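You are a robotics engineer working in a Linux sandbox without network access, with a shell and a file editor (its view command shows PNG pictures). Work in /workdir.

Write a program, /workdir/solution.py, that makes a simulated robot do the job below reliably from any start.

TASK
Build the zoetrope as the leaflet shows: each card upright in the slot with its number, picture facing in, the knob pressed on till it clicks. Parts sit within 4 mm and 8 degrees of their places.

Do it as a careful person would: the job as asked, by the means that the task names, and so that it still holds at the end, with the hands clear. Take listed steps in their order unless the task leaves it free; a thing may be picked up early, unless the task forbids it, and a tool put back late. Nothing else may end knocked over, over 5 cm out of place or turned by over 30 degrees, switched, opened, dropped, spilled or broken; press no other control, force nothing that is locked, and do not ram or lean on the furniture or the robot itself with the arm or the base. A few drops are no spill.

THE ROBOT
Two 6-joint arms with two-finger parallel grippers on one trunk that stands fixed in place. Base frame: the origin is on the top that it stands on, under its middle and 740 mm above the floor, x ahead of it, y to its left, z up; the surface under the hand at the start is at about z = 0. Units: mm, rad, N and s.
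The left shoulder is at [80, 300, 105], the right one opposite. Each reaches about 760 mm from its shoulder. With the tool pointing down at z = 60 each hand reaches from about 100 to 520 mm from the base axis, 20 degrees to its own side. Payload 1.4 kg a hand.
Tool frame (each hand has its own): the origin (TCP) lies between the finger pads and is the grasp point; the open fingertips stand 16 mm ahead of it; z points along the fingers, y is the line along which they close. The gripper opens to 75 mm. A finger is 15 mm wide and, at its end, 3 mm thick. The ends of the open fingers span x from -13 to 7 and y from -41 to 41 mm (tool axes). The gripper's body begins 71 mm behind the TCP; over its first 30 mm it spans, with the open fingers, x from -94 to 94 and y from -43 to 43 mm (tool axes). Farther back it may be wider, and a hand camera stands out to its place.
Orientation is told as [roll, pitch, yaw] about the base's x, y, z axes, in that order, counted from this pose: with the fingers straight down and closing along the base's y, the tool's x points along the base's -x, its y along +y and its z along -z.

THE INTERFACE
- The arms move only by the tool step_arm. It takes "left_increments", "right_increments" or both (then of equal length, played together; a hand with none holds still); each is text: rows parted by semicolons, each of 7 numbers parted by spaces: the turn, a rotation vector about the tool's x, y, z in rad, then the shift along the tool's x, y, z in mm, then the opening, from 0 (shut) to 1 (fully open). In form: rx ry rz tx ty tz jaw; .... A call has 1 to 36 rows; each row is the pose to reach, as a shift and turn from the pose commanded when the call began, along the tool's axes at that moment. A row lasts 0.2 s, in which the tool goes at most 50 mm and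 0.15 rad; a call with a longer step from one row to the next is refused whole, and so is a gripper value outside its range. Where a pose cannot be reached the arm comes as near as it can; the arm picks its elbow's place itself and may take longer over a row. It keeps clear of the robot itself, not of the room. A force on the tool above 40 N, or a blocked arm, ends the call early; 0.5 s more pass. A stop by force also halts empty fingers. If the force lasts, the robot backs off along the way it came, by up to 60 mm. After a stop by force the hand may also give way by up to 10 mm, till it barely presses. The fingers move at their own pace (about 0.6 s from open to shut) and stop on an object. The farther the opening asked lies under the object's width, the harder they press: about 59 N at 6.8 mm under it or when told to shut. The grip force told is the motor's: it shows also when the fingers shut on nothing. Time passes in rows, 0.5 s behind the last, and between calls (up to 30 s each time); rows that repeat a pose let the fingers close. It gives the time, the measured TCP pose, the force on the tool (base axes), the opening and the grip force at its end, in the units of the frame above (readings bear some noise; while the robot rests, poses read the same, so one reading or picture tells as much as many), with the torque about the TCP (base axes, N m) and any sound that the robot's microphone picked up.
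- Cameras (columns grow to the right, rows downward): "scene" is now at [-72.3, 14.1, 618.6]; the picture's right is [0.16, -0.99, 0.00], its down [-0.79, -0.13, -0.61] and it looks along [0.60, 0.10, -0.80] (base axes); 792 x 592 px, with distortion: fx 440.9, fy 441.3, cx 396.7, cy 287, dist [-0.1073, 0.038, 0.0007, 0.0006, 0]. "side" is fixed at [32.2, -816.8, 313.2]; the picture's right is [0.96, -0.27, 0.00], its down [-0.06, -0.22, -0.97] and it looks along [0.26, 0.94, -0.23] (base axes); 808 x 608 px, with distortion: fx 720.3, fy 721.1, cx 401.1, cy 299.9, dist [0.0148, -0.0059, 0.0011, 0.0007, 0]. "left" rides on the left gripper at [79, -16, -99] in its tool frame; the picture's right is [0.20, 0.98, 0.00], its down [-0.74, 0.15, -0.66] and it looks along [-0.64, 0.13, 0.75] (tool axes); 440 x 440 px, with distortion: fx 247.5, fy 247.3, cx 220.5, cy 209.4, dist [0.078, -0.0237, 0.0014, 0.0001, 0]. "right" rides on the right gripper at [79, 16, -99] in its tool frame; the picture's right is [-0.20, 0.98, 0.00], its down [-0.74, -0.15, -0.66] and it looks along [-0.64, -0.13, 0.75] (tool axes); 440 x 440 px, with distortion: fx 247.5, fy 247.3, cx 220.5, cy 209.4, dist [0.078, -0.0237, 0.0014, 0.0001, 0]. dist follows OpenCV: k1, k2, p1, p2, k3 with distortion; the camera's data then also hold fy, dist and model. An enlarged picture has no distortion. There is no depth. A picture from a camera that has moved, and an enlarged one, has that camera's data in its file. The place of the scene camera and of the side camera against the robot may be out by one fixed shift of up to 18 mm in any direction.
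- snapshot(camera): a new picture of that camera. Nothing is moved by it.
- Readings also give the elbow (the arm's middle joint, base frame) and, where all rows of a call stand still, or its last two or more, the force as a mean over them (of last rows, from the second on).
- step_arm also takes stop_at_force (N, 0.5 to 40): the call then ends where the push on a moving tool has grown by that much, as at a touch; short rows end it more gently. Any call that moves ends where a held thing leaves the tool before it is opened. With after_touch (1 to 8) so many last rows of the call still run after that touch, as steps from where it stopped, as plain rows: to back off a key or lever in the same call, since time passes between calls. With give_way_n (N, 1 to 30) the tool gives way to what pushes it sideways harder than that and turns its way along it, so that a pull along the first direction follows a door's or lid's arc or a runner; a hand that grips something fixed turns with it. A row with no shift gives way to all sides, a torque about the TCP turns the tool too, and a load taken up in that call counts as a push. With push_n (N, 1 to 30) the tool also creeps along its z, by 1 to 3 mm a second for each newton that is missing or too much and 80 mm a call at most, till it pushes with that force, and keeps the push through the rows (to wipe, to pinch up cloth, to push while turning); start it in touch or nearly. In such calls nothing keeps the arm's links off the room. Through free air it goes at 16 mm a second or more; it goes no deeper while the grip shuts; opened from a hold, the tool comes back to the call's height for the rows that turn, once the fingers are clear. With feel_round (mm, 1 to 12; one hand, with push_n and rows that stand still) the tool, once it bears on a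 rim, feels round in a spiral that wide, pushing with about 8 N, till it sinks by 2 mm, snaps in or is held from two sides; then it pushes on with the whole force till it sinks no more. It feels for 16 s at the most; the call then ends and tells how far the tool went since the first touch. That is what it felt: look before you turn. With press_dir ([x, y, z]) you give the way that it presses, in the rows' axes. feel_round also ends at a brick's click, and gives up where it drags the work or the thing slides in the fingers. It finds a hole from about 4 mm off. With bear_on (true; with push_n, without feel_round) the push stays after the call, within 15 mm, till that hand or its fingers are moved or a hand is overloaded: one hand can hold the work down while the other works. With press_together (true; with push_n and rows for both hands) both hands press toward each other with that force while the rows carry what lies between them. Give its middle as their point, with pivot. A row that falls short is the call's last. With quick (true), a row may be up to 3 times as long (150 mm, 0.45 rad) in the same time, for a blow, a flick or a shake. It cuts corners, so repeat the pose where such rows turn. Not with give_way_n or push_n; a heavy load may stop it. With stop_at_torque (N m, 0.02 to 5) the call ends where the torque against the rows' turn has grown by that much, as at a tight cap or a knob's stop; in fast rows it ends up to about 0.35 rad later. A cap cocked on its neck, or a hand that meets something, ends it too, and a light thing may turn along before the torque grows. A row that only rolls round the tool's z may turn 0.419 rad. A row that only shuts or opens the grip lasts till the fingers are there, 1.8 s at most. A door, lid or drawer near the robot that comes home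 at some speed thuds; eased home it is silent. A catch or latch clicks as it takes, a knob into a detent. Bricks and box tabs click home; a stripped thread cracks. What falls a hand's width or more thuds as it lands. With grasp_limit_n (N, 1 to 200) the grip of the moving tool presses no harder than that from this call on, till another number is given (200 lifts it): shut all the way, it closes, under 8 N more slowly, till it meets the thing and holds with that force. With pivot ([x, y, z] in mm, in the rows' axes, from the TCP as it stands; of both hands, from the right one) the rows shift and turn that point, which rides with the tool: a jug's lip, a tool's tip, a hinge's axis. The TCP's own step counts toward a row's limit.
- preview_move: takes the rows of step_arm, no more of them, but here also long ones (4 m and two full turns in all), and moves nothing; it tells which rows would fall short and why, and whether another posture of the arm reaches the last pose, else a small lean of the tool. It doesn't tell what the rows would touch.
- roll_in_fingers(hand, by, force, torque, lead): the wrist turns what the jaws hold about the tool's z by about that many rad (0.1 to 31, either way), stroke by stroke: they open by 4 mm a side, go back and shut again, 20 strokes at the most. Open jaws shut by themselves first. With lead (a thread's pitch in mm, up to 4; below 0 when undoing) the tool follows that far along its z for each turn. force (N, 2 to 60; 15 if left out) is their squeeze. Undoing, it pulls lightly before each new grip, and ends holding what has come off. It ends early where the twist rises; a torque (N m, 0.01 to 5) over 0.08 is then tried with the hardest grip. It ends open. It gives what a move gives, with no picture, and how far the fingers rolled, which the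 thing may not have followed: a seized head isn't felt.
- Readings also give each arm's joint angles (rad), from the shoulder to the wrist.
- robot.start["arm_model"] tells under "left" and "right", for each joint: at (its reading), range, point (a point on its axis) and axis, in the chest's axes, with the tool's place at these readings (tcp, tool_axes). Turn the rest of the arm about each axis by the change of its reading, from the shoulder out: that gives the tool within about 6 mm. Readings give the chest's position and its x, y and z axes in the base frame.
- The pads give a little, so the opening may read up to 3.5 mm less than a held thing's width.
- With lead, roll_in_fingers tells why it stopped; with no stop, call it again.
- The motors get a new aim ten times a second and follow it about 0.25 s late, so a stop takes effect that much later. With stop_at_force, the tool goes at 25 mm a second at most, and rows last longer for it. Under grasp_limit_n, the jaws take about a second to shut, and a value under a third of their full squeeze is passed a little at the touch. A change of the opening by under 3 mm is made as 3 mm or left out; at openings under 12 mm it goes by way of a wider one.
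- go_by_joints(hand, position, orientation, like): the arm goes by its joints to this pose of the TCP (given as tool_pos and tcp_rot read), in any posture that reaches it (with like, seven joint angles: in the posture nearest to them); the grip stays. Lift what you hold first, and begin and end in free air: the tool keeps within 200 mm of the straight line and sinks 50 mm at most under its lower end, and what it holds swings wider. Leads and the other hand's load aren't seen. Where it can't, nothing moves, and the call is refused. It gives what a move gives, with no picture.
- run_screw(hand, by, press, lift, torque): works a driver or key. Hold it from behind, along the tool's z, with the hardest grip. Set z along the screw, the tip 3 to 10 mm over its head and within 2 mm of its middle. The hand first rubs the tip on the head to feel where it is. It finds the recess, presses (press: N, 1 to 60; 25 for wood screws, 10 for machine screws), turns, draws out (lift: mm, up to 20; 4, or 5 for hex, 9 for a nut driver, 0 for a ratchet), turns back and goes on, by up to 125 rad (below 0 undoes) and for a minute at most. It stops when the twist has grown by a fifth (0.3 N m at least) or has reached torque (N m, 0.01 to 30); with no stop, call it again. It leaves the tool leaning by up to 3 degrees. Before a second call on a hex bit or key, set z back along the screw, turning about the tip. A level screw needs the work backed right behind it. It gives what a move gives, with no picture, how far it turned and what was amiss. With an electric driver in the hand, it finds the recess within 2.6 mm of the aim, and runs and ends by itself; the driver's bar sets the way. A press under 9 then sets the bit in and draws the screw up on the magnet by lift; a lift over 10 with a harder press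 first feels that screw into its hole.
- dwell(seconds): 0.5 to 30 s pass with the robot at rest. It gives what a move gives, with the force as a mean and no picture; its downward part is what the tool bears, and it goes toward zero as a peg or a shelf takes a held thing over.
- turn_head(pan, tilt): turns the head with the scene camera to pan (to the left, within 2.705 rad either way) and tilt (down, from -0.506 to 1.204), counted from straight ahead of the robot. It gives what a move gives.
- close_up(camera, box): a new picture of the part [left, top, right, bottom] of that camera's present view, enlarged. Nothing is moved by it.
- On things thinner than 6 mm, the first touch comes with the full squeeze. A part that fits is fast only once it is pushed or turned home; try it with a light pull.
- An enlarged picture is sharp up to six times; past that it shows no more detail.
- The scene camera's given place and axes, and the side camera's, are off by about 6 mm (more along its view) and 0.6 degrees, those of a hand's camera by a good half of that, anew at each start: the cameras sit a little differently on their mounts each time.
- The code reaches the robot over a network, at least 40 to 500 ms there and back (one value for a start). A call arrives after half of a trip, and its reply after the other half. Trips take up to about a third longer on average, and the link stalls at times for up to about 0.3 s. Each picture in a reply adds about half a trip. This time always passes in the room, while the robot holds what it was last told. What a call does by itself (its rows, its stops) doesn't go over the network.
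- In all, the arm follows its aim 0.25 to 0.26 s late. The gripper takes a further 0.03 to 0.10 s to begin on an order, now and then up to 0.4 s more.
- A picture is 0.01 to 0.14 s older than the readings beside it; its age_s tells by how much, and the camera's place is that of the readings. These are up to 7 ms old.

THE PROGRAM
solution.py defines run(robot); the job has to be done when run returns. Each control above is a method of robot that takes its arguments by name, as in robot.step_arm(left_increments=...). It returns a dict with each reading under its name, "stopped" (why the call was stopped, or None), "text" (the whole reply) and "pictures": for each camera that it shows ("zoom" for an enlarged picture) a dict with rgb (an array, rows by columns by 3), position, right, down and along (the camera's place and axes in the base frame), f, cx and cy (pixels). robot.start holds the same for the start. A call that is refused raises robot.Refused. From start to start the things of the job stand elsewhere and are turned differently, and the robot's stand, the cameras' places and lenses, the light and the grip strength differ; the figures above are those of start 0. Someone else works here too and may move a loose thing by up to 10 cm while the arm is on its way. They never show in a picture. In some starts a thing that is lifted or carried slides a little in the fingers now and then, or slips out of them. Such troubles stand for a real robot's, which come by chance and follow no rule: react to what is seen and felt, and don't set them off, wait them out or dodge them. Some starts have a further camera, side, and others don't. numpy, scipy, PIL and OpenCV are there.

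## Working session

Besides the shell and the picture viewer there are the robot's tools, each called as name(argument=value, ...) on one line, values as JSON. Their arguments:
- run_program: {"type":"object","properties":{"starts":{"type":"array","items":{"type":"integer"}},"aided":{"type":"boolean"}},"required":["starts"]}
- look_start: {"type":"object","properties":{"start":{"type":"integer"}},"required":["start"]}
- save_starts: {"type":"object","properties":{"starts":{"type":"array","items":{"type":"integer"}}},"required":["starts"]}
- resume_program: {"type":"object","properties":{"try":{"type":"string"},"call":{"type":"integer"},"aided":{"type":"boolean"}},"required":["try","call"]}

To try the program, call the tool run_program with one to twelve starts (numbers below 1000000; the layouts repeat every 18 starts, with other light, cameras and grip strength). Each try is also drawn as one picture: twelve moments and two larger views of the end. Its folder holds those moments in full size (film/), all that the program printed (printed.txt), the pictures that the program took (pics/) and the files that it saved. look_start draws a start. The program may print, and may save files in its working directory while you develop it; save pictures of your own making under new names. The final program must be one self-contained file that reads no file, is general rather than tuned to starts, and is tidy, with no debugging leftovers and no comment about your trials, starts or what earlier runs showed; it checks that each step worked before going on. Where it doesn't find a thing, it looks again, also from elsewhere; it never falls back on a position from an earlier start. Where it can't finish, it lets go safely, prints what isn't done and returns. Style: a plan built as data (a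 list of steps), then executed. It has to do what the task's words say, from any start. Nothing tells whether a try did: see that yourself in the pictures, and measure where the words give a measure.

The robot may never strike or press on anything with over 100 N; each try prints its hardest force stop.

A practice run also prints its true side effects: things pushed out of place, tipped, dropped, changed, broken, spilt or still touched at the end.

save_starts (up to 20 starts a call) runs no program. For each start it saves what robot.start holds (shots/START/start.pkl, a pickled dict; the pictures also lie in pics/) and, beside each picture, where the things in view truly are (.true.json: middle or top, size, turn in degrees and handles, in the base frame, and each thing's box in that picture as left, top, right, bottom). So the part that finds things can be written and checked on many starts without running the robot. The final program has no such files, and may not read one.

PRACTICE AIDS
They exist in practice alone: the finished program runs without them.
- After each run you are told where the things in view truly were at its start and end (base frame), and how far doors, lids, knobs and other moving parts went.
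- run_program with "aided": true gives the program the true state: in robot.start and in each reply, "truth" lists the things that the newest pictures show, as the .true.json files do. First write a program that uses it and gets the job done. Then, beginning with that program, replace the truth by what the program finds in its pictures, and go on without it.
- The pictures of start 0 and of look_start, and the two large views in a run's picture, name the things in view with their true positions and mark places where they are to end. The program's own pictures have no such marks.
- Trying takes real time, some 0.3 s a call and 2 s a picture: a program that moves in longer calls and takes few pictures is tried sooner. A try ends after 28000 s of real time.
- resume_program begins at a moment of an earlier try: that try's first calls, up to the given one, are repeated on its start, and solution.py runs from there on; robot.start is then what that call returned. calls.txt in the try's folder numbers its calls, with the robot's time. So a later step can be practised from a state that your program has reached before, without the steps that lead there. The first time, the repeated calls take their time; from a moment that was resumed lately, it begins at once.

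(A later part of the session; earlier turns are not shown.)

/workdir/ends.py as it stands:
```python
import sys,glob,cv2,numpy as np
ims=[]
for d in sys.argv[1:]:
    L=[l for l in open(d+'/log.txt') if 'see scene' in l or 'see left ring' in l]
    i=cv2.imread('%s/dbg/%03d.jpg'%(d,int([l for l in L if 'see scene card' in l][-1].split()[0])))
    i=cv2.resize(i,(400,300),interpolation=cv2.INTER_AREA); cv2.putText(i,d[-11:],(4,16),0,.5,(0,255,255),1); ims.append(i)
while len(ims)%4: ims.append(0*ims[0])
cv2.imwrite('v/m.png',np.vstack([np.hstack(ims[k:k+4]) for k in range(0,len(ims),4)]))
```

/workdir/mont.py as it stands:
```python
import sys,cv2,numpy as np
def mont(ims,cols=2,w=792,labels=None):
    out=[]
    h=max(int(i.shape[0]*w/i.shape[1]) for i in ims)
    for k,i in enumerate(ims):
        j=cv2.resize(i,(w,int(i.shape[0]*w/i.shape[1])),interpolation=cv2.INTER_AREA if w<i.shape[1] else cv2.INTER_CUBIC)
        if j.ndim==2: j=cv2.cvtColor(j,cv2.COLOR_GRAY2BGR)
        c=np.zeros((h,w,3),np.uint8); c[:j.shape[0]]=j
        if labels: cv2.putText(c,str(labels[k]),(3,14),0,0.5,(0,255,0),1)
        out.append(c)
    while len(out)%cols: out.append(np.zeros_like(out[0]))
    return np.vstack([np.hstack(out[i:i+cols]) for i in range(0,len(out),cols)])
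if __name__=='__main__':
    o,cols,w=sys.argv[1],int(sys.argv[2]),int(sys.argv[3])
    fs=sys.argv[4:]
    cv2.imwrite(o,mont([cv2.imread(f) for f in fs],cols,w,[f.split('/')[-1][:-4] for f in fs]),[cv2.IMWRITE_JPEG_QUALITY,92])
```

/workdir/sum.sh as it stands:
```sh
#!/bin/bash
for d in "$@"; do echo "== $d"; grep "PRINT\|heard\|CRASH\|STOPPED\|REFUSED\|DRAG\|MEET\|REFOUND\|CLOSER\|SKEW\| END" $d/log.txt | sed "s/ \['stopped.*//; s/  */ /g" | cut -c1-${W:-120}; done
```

```bash
cd /workdir && ./sum.sh runs/028* 2>&1 | cut -c1-220 | head -120; cat seg.sh pic.sh lg.sh
```

```text
== runs/028_start59
135 PRINT stand card 1 in its slot: the card 1 is not over its slot
458 SKEW card 1 0.88 [-0. 0.1 -0.5] r[-0.2 -4.8 0.2]
482 SKEW card 1 0.82 [ 0.2 -0.4 0.8] r[-0.3 -4.7 0.1]
485 SKEW card 6 0.89 [ 0.1 -0.3 0. ] r[0.2 4.5 1.3]
485 SKEW card 7 0.87 [-0. 0.4 0.1] r[0.1 4.8 0.2]
539 PRINT put the washer on the spindle: the washer slid past the spindle
563 PRINT put the washer on the spindle: the washer slid past the spindle
615 PRINT press the knob on till it clicks: the knob is not down on its seat
629 PRINT press the knob on till it clicks: the knob didn't click
640 STOPPED stopped in row 3 (left hand): the force on the tool passed its limit at 40 N (the readings are from after th
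640 TEXT heard: snap | stops so far: 1, the hardest at 40 N | stopped in row 3 (left hand): the force on the tool passed
644 PRINT press the knob on till it clicks: the knob is not down on its seat
649 PRINT press the knob on till it clicks: the knob is not down on its seat
651 PRINT press the knob on till it clicks: the knob is not down on its seat
653 PRINT press the knob on till it clicks: the knob is not down on its seat
655 PRINT press the knob on till it clicks: the knob is not down on its seat
657 PRINT press the knob on till it clicks: the knob is not down on its seat
657 PRINT Not done: press the knob on till it clicks; check the finished zoetrope
659 END
== runs/028_start62
159 PRINT stand card 1 in its slot: the card 1 is not over its slot
600 PRINT press the knob on till it clicks: the knob didn't click
614 PRINT press the knob on till it clicks: the knob didn't click
628 PRINT press the knob on till it clicks: the knob didn't click
651 PRINT press the knob on till it clicks: the knob is not to be seen at the spindle
661 REFOUND right 0.71 knob [357.5 16.3 70. ] tilt 15 yaw -1
665 CLOSER False knob [357.5 16.3 70.1] tilt 15 yaw -1
680 REFOUND scene 0.94 knob [320.8 60.3 21.4] tilt 62 yaw -30
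683 CLOSER False knob [320.8 60.3 21.5] tilt 62 yaw -30
684 PRINT press the knob on till it clicks: the knob lies where no hand can take it
686 REFOUND scene 0.95 knob [320.8 60.9 22.3] tilt 60 yaw -29
689 CLOSER False knob [320.8 60.8 22.3] tilt 60 yaw -29
690 PRINT press the knob on till it clicks: the knob lies where no hand can take it
692 REFOUND scene 0.95 knob [320.7 60.6 22.4] tilt 60 yaw -28
695 CLOSER False knob [320.7 60.6 22.4] tilt 60 yaw -28
696 PRINT press the knob on till it clicks: the knob lies where no hand can take it
698 REFOUND scene 0.95 knob [320.7 60.7 22.5] tilt 60 yaw -30
701 CLOSER False knob [320.7 60.7 22.5] tilt 60 yaw -30
702 PRINT press the knob on till it clicks: the knob lies where no hand can take it
702 PRINT Not done: press the knob on till it clicks; check the finished zoetrope
702 END
== runs/028_start66
 68 PRINT put the collar on the spindle: the collar slid past the spindle
104 STOPPED stopped in row 4 (left hand): the held thing left the tool; the commanded pose is now the measured one
104 PRINT put the disc on the spindle: the left arm stopped: stopped in row 4 (left hand): the held thing left the tool;
108 REFOUND left 0.52 disc [304.2 335. 26.9] tilt 0 yaw -92
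651 TEXT heard: snap
663 END
== runs/028_start67
 79 STOPPED stopped in row 4 (left hand): the held thing left the tool; the commanded pose is now the measured one
 79 PRINT put the disc on the spindle: the left arm stopped: stopped in row 4 (left hand): the held thing left the tool;
 83 REFOUND left 0.55 disc [234.7 371.3 27.2] tilt 0 yaw 62
202 STOPPED stopped in row 8 (right hand): the held thing left the tool; the commanded pose is now the measured one
202 TEXT heard: thud | stopped in row 8 (right hand): the held thing left the tool; the commanded pose is now the measur
202 PRINT stand card 2 in its slot: the right arm stopped: stopped in row 8 (right hand): the held thing left the tool; 
219 REFOUND scene 0.30 card 2 [ 238. -166.8 17.9] tilt 96 yaw 0
222 REFOUND right 0.79 card 2 [ 237.8 -166.7 18.1] tilt 84 yaw -0
225 CLOSER True card 2 [ 237.8 -166.8 18.2] tilt 84 yaw 0
235 MEET card 2 ('left', np.float64(10.8), '[ 254.1 -162.2 155.3] r[ -3.4 -80.7 -27.4]') 3s
250 PRINT stand card 2 in its slot: the fingers don't get round the card 2 that way
255 MEET card 2 ('left', np.float64(10.8), '[ 254.2 -162.2 155.2] r[ -3.5 -80.8 -27.2]') 3s
271 PRINT stand card 2 in its slot: the fingers don't get round the card 2 that way
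276 MEET card 2 ('left', np.float64(10.8), '[ 254.2 -162.4 155.7] r[ -4.2 -82.4 -26.8]') 3s
292 PRINT stand card 2 in its slot: the fingers don't get round the card 2 that way
296 MEET card 2 ('left', np.float64(10.9), '[ 254.3 -162.5 156.2] r[ -5. -83.8 -26.3]') 3s
312 PRINT stand card 2 in its slot: the fingers don't get round the card 2 that way
320 STOPPED stopped in row 8 (right hand): the held thing left the tool; the commanded pose is now the measured one
320 PRINT put down what the hands hold: the right arm stopped: stopped in row 8 (right hand): the held thing left the to
323 PRINT put down what the hands hold: the card 2 is not in the fingers
465 PRINT stand card 7 in its slot: the fingers don't get round the card 7 that way
671 REFOUND scene 0.96 card 2 [ 69.5 -129. 2.5] tilt 90 yaw -43
675 CLOSER True card 2 [ 69.4 -129. 2.6] tilt 90 yaw -24
686 MEET card 2 ('left', np.float64(11.5), '[ 248.9 -159.5 154.7] r[ 3.8 -91.8 -41.2]') 2s
848 PRINT press the knob on till it clicks: the knob didn't click
864 PRINT press the knob on till it clicks: the knob didn't click
883 PRINT press the knob on till it clicks: the knob didn't click
897 PRINT press the knob on till it clicks: the knob didn't click
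915 PRINT press the knob on till it clicks: the knob is not to be seen at the spindle
925 REFOUND right 0.60 knob [301.3 -20.2 66.7] tilt 14 yaw 61
928 CLOSER False knob [301.3 -20.3 66.7] tilt 14 yaw 61
1007 PRINT press the knob on till it clicks: the knob is nowhere to be seen
1082 PRINT press the knob on till it clicks: the knob is nowhere to be seen
1106 REFOUND left 0.58 knob [346.9 -31. 76.1] tilt 7 yaw -119
1110 CLOSER False knob [346.9 -31. 76.1] tilt 7 yaw -119
1136 REFOUND left 0.74 knob [ 360.7 -161.2 23.1] tilt 59 yaw 5
1139 CLOSER False knob [ 360.7 -161.2 23. ] tilt 59 yaw 5
1167 PRINT press the knob on till it clicks: the knob is nowhere to be seen
1167 PRINT Not done: press the knob on till it clicks; check the finished zoetrope
1167 END
== runs/028_start68
549 SKEW card 1 0.86 [0.1 0.1 0.4] r[-0.2 -4.7 0.6]
552 SKEW card 1 1.01 [ 1.6 0.4 -2.6] r[-0.8 -4.2 1. ]
552 SKEW card 2 0.83 [ 0.5 1.2 -2.5] r[0. 0.9 0.3]
552 SKEW card 10 0.88 [-0. -1.7 -2.5] r[-0.5 0.5 -1.2]
552 SKEW card 12 0.82 [ 0.9 -0.3 -2.4] r[0. 0.6 0.4]
626 TEXT heard: snap
639 END
== runs/028_start69
547 SKEW card 7 0.84 [-0.1 -0.1 0.2] r[-0.1 4.7 -0.1]
569 PRINT put the ring on the spindle: the ring is not down on its seat
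595 PRINT put the ring on the spindle: the ring is not down on its seat
641 PRINT press the knob on till it clicks: the knob is not where it was
650 REFOUND scene 0.92 knob [94.8 29.1 12.3] tilt 179 yaw 0
656 CLOSER True knob [94.9 29.1 12.3] tilt 179 yaw 0
665 MEET knob ('left', np.float64(13.0), '[ 236.1 -154.4 258.1] r[-91.3 30. -51.4]') 2s
694 TEXT heard: snap
707 END
== runs/028_start70
241 SKEW card 3 0.92 [ 0.1 -1.2 0.2] r[ 1.7 -0.9 3.2]
492 PRINT put the ring on the spindle: the ring is not where it was
497 REFOUND scene 0.90 ring [339.6 249.1 21.8] tilt 0 yaw -91
561 TEXT heard: snap
574 END
== runs/028_start71
419 SKEW card 7 0.82 [ 0.1 -0. 0.9] r[-0.5 -4.6 -0.1]
504 SKEW card 9 0.80 [-0. 0.2 0.4] r[-0.3 4.1 -1.5]
611 TEXT heard: snap
623 END
#!/bin/bash
# seg.sh run from to : condensed log segment
awk -v a=$2 -v b=$3 '$1>=a && $1<=b' runs/$1/log.txt | grep -v "see+ .* disc\|${X:-zzzz}" | sed 's/ dq \[[^]]*\]//; s/ [0-9.]*s$//; s/  */ /g; s/\[ /[/g; s/ \]/]/g; s/score //; s/step //' | cut -c1-150
#!/bin/bash
# pic.sh run cols width n n n ...
R=$1; C=$2; W=$3; shift 3; rm -f v/m.png; python3 mont.py v/m.png $C $W $(for n in "$@"; do f=$(printf "runs/$R/dbg/%03d.jpg" $n); [ -f $f ] && echo $f; done)
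#!/bin/bash
# short log of runs
for d in "$@"; do echo "== $d"; grep -v "  see\| drive \| grip \| FOUND card\| skew\| rel \| in hand\|TEXT stops so far[^|]*$" $d/log.txt | cut -c1-${W:-170}; done
```

```bash
cd /workdir && sed -n 305,365p src/i_job.py; cat devlog.py
```

```text
        return self.at("stand") @ frame(rot(EZ * turn), EZ * height + aside)

    def seat_of(self, name):
        return raised(spun(bearing(self.belief.between("stand", name)[0][:3, 0])), PARTS[name].seat)

    def gauge(self, name, side, wide=False):
        """Where a part's foot is against the stand's, seen from two or three sides."""
        X = apply(self.at(name), PARTS[name].shape.cloud * ((0.4, 0.4, 1) if name == "ring" else 1))
        X = np.vstack([X, apply(self.at("stand"), np.outer((0 if name == "disc" else 90, SPINDLE_TIP), EZ))])
        below, seen = STACK[2 - (wide and name == "ring"):STACK.index(name)], False
        for camera in (other(side), "scene", side) if name == "ring" else (side, other(side), "scene"):
            if seen and self.belief.deviation("stand", name) < 0.45 + 0.5 * wide:
                break
            view = self.view_of(camera, "stand", *below, name, frame_by=None if wide else X)
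            *_, fit = (self.sight(view, thing) for thing in ("stand", *below, name))
            if not fit and self.holder(name) not in (None, camera) and self.in_view(view, name) > 0.25:
                self.belief.loosen(side + " wrist", 2 * Belief.DRIFT)
                fit = self.sight(view, name, 0.55)
            seen |= bool(fit)
        if not seen:
            self.miss(name, "is not to be seen at the spindle")
        return self.misfit(name, self.at("stand"))

    def lower_onto_spindle(self, name):
        """Fetches a part and takes it down the spindle as far as the hand has room. Gives that hand."""
        part = PARTS[name]
        spokes = bearing(self.belief.place["disc"][:3, 0]) + np.arange(3) * part.period
        turns = spokes if name == "ring" else [bearing(turn[:3, 0]) for turn in ROUND]
        grasp = self.fetch(name, [self.on_spindle(turn, part.seat) for turn in turns])
        side, turn, entry = grasp.side, bearing((inv(self.at("stand")) @ grasp.goal)[:3, 0]), SPINDLE_TIP - part.recess
        self.travel(side, self.hand_for(side, self.on_spindle(turn, SPINDLE_TIP + 20)))
        self.stand_by(side, [self.hand_for(side, grasp.goal)])
        self.check_hold(side)
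        self.belief.loosen(name, doubt_of(0.02, 0.5))
        self.gauge(name, side, wide=True)
        inside, aside = max(entry - 10, part.seat + 3), np.zeros(3)
        for attempt in range(5):
            for _ in range(4):
                self.carry(side, self.on_spindle(turn, entry + 3, aside), pace=7, rest=2)
                if norm((self.gauge(name, side) - aside)[:2]) < 1.0:
                    break
            self.carry(side, self.on_spindle(turn, inside, aside), pace=3.5, free=False, rest=1 + 2 * bool(attempt), press=min(attempt, 2) * 1.5)
            off = self.gauge(name, side)
            if norm(off[:2]) > 5:
                raise Trouble(f"the {name} slid past the spindle")
            if off[2] < max(entry - 5, inside + 3):
                break
            aside = -1.5 * unit(off * (1, 1, 0)) if attempt == 1 else rot(EZ * 2 * math.pi / 3) @ aside
        else:
            raise Trouble(f"the {name} doesn't go on the spindle")
        low = max(part.seat + 3, SPINDLE_TIP - free_length(name, inv(self.belief.place[name])))
        if inside - low > 45:
            self.carry(side, self.on_spindle(turn, low + 25), pace=14, free=False, rest=1)
            self.gauge(name, side)
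        self.carry(side, self.on_spindle(turn, low), pace=8, free=False)
        return side

    def check_seat(self, name):
        for camera in sorted(SIDES, key=lambda side: math.dist(self.at(side)[:2, 3], self.at(name)[:2, 3])):
            if -5 < self.gauge(name, camera, wide=True)[2] - PARTS[name].seat < 2.5:
                return


import os, pickle, time, traceback
np.set_printoptions(precision=1, suppress=True, linewidth=220)
LOG = open('log.txt', 'a'); CALLS = [0]; T0 = time.time(); os.makedirs('dbg', exist_ok=True); TRUTH = []
def log(*a): LOG.write(' '.join(map(str, ('%3d' % CALLS[0], *a))) + '\n'); LOG.flush()
_print = print
def print(*a): _print(str(a[0])[:110]); log('PRINT', *a)
def show(T): return '%s r%s' % (T[:3, 3], np.degrees(rotvec(T[:3, :3])))
class Counted:
    def __init__(s, r): s.__dict__['r'] = r
    def __getattr__(s, k):
        v = getattr(s.r, k)
        if k in ('start', 'Refused'): return v
        def f(**kw):
            CALLS[0] += 1
            if os.path.exists('/workdir/STOP') or os.path.exists('STOP'): raise SystemError('stopped by hand')
            try: out = v(**kw)
            except s.r.Refused as e:
                log('REFUSED', k, e); raise
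            if out.get('truth'): TRUTH[:] = out['truth']
            if out.get('stopped'): log('STOPPED', out['stopped'])
            known = ('left_', 'right_', 'left joints', 'right joints', 'chest', 'head pan', 'time_s', 'truth')
            extra = [l for l in out.get('text', '').split('\n') if l.strip() and not l.startswith(known)]
            if extra and k not in ('snapshot', 'close_up'): log('TEXT', ' | '.join(extra)[:400], [key for key in out if not key.startswith(known)])
            return out
        return f
def wrapm(cls, name):
    old = getattr(cls, name)
    def deco(f): setattr(cls, name, lambda s, *a, **k: f(old, s, *a, **k))
    return deco
@wrapm(Rig, 'drive')
def _(old, s, side, path, *a, **k):
    q0 = s.belief.joints[side]; t = time.time(); t0 = s.reply['time_s']; P = lambda q: forward(side, q)[:3, 3]
    old(s, side, path, *a, **k)
    log(' drive', side, 'by', P(path[-1]) - P(q0), 'short', P(path[-1]) - P(s.belief.joints[side]), 'dq', (path[-1] - s.belief.joints[side]) * 1000, 'F', s.reply[side + '_ft_force'], 'w', s.arms[side].width, '%.1fs' % (time.time() - t))
DROPS = {}
@wrapm(Rig, 'travel')
def _(old, s, side, T, *a, **k):
    arm = s.arms[side]
    if arm.held not in DROPS: return old(s, side, T, *a, **k)
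    share = DROPS.pop(arm.held); send = s.send
    def dropping(hand, poses, **o):
        if hand != side: return send(hand, poses, **o)
        k0 = max(1, min(30, int(share * (len(poses) - 4)))); log('DROPPING', arm.held, k0, len(poses)); count = [0]
        def row(T):
            count[0] += 1; arm.jaw = arm.width + 8 if k0 < count[0] <= k0 + 2 else 0; return Arm.row(arm, T)
        arm.row = row
        try: send(side, poses[:k0 + 3] + [poses[:k0 + 3][-1]] * 3, **o)
        finally: del arm.row; arm.jaw = 0
        raise Trouble('dropped on purpose')
    s.send = dropping
    try: old(s, side, T, *a, **k)
    finally: del s.send
@wrapm(Finder, 'look_closer')
def _(old, s, name):
    ok = old(s, name); report('CLOSER %s' % ok, s, name); return ok
def report(tag, s, name):
    T = s.at(name); c = apply(T, PARTS[name].shape.middle)
    tr = min(TRUTH, key=lambda t: math.dist(t['centre'], c), default=None)
    log(tag, name, c, 'tilt %.0f yaw %.0f' % (math.degrees(tilt(T)), math.degrees(bearing(T[:3, 0]))), *((tr['name'], c - tr['centre'], tr['tilt'], tr['yaw']) if tr and math.dist(tr['centre'], c) < 25 else ()))
@wrapm(Rig, 'grip')
def _(old, s, side, jaw, **k):
    old(s, side, jaw, **k); log(' grip', side, jaw, '->', s.arms[side].width, s.reply[side + '_grasp_force'])
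@wrapm(Eyes, 'picture')
def _(old, s, *a, **k):
    v = old(s, *a, **k); v.n = CALLS[0]; v.dbg = v.rgb[..., ::-1].copy(); cv2.imwrite('dbg/%03d.jpg' % v.n, v.dbg)
    pickle.dump((dict(rgb=cv2.imencode('.jpg', v.rgb, [1, 97, cv2.IMWRITE_JPEG_SAMPLING_FACTOR, cv2.IMWRITE_JPEG_SAMPLING_FACTOR_444])[1], f=v.f[0], fy=v.f[1], cx=v.c[0], cy=v.c[1]), v.camera, state_of(s)), open('dbg/%03d.pkl' % v.n, 'wb'))
    return v
def state_of(s):
    b = s.belief
    return dict(belief=dict(parent=dict(b.parent), place=dict(b.place), rows=dict(b.rows), joints=dict(b.joints), offsets={k: v.copy() for k, v in b.offsets.items()}, P=b.P.copy()),
                arms={k: {n: v for n, v in vars(a).items() if n != 'camera'} for k, a in s.arms.items()}, shapes=list(b.shape), calls=CALLS[0],
                rest={k: v for k, v in vars(s).items() if k not in ('robot', 'belief', 'arms', 'at', 'reply', 'variation')})
def shape_named(n):
    return PARTS[n].shape if n in PARTS else dict(board=BOARD, holder=HOLDER, peg=PEG, leaflet=LEAFLET).get(n.split()[0])
def restore(s, st):
    vars(s.belief).update(st['belief']); vars(s).update(st.get('rest', {}))
    for k, a in st['arms'].items(): vars(s.arms[k]).update(a)
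    s.belief.shape = {n: shape_named(n) for n in st['shapes'] if shape_named(n)}
@wrapm(Eyes, 'match')
def _(old, s, view, name, shape, *a, **k):
    t = time.time(); out = old(s, view, name, shape, *a, **k); m = out[0]; tag = '  see' + ('+' if a or k else '')
    if m is None: log(tag, view.camera, name, 'nothing')
    else:
        R = s.at(name)[:3, :3]
        log(tag, view.camera, name, 'score %.2f/%.2f n %d sur %.1f' % (m.score, m.closure, m.count, m.surprise), 'step', R @ m.step[3:], np.degrees(R @ m.step[:3]), '%.2fs' % (time.time() - t))
        if hasattr(view, 'dbg'):
            e = shape.outline(inv(m.M)[:3, 3]); uv = image_edges(view, m.M, *e[:3])[1][s.visibility(view.camera, name, shape)(m.M, e[0])]
            for p in uv[view.shows(uv)]: cv2.circle(view.dbg, tuple(np.round(p * 8).astype(int)), 6, (0, 255, 0) if m.score > .36 else (255, 0, 0), -1, cv2.LINE_AA, 3)
            cv2.imwrite('dbg/%03d.jpg' % view.n, view.dbg)
    return out
@wrapm(Builder, 'misfit')
def _(old, s, name, goal):
    T = inv(goal) @ s.at(name)
    log(' rel', name, show(T if name in CARDS else T @ spun(-bearing(T[:3, 0]))), '%.2f' % s.belief.deviation('disc' if name in CARDS else 'stand', name)); return old(s, name, goal)
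@wrapm(Handler, 'pick')
def _(old, s, name, g):
    if g: log('PICK', name, g.side, 'edges' * bool(g.by_edges), 'cost %.1f lean %.0f' % (g.cost, math.degrees(math.pi - tilt(g.tool))), 'at', s.at(name)[:3, 3], 'q', s.belief.joints_for(g.side, s.at(name) @ (other_way_up(name) if g.turned_over else np.eye(4)) @ g.tool), 'to', g.goal[:3, 3], s.belief.joints_for(g.side, g.goal @ g.tool))
    old(s, name, g); log(' in hand', show(g.tool @ s.belief.place[name]))
@wrapm(Handler, 'drag')
def _(old, s, g):
    log('DRAG', g.name, g.side, 'cost %.1f' % g.cost, 'at', apply(g.tool, FINGERTIP.mean(0)), 'by', (g.goal - s.at(g.name))[:3, 3], 'tool z', (s.at(g.name) @ g.tool)[:3, 2]); old(s, g)
@wrapm(Builder, 'skew')
def _(old, s, name):
    v = old(s, name); log(' skew' if v < 0.8 else 'SKEW', name, '%.2f' % v, show(inv(SLOTS[name]) @ s.belief.place[name])); return v
@wrapm(Planner, 'meeting')
def _(old, s, name, cases):
    t = time.process_time(); g = old(s, name, cases); log('MEET', name, g and (g.side, round(g.cost, 1), show(g.goal)), '%.0fs' % (time.process_time() - t)); return g
@wrapm(Builder, 'turn_disc')
def _(old, s, a): log('TURN', round(math.degrees(a))); old(s, a)
@wrapm(Finder, 'settle')
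def _(old, s, find):
    old(s, find); name = find.name; report('REFOUND %s %.2f' % (find.view.camera, find.score) if name in s.last_seen else 'FOUND', s, name)
TOP = False
@wrapm(Builder, 'bear_down')
def _(old, s, side, name):
    log('BEAR', side, s.arms[side].held, 'tilt %.0f' % math.degrees(math.pi - tilt(s.at(side))))
    if not (TOP and s.arms[side].held): old(s, side, name)
def save(rig, tag): pickle.dump(state_of(rig), open(f'state_{tag}.pkl', 'wb')); log('SAVED', tag, 'real %.0f sim %.0f cpu %.0f' % (time.time() - T0, rig.reply['time_s'], time.process_time()))
RESUME, FIRST, LAST, SKIP = None, 0, 99, ()
_carry_out, _run = carry_out, run
def carry_out(b, step):
    if step not in PLAN: return _carry_out(b, step)
    k = PLAN.index(step)
    if k == 0 and RESUME:
        st = pickle.load(open(RESUME, 'rb')); restore(b, st); b.read(b.robot.start); CALLS[0] = st.get('calls', 0)
    if not FIRST <= k <= LAST or k in SKIP: return True
    ok = _carry_out(b, step); save(b, k); return ok
def run(robot):
    log('CWD', os.getcwd()); TRUTH.extend(robot.start.get('truth') or [])
    try: _run(Counted(robot)); log('END')
    except Exception: log('CRASH', traceback.format_exc())
```

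```bash
cd /workdir && python3 ends.py runs/028* && echo ok
```

```text
ok
```

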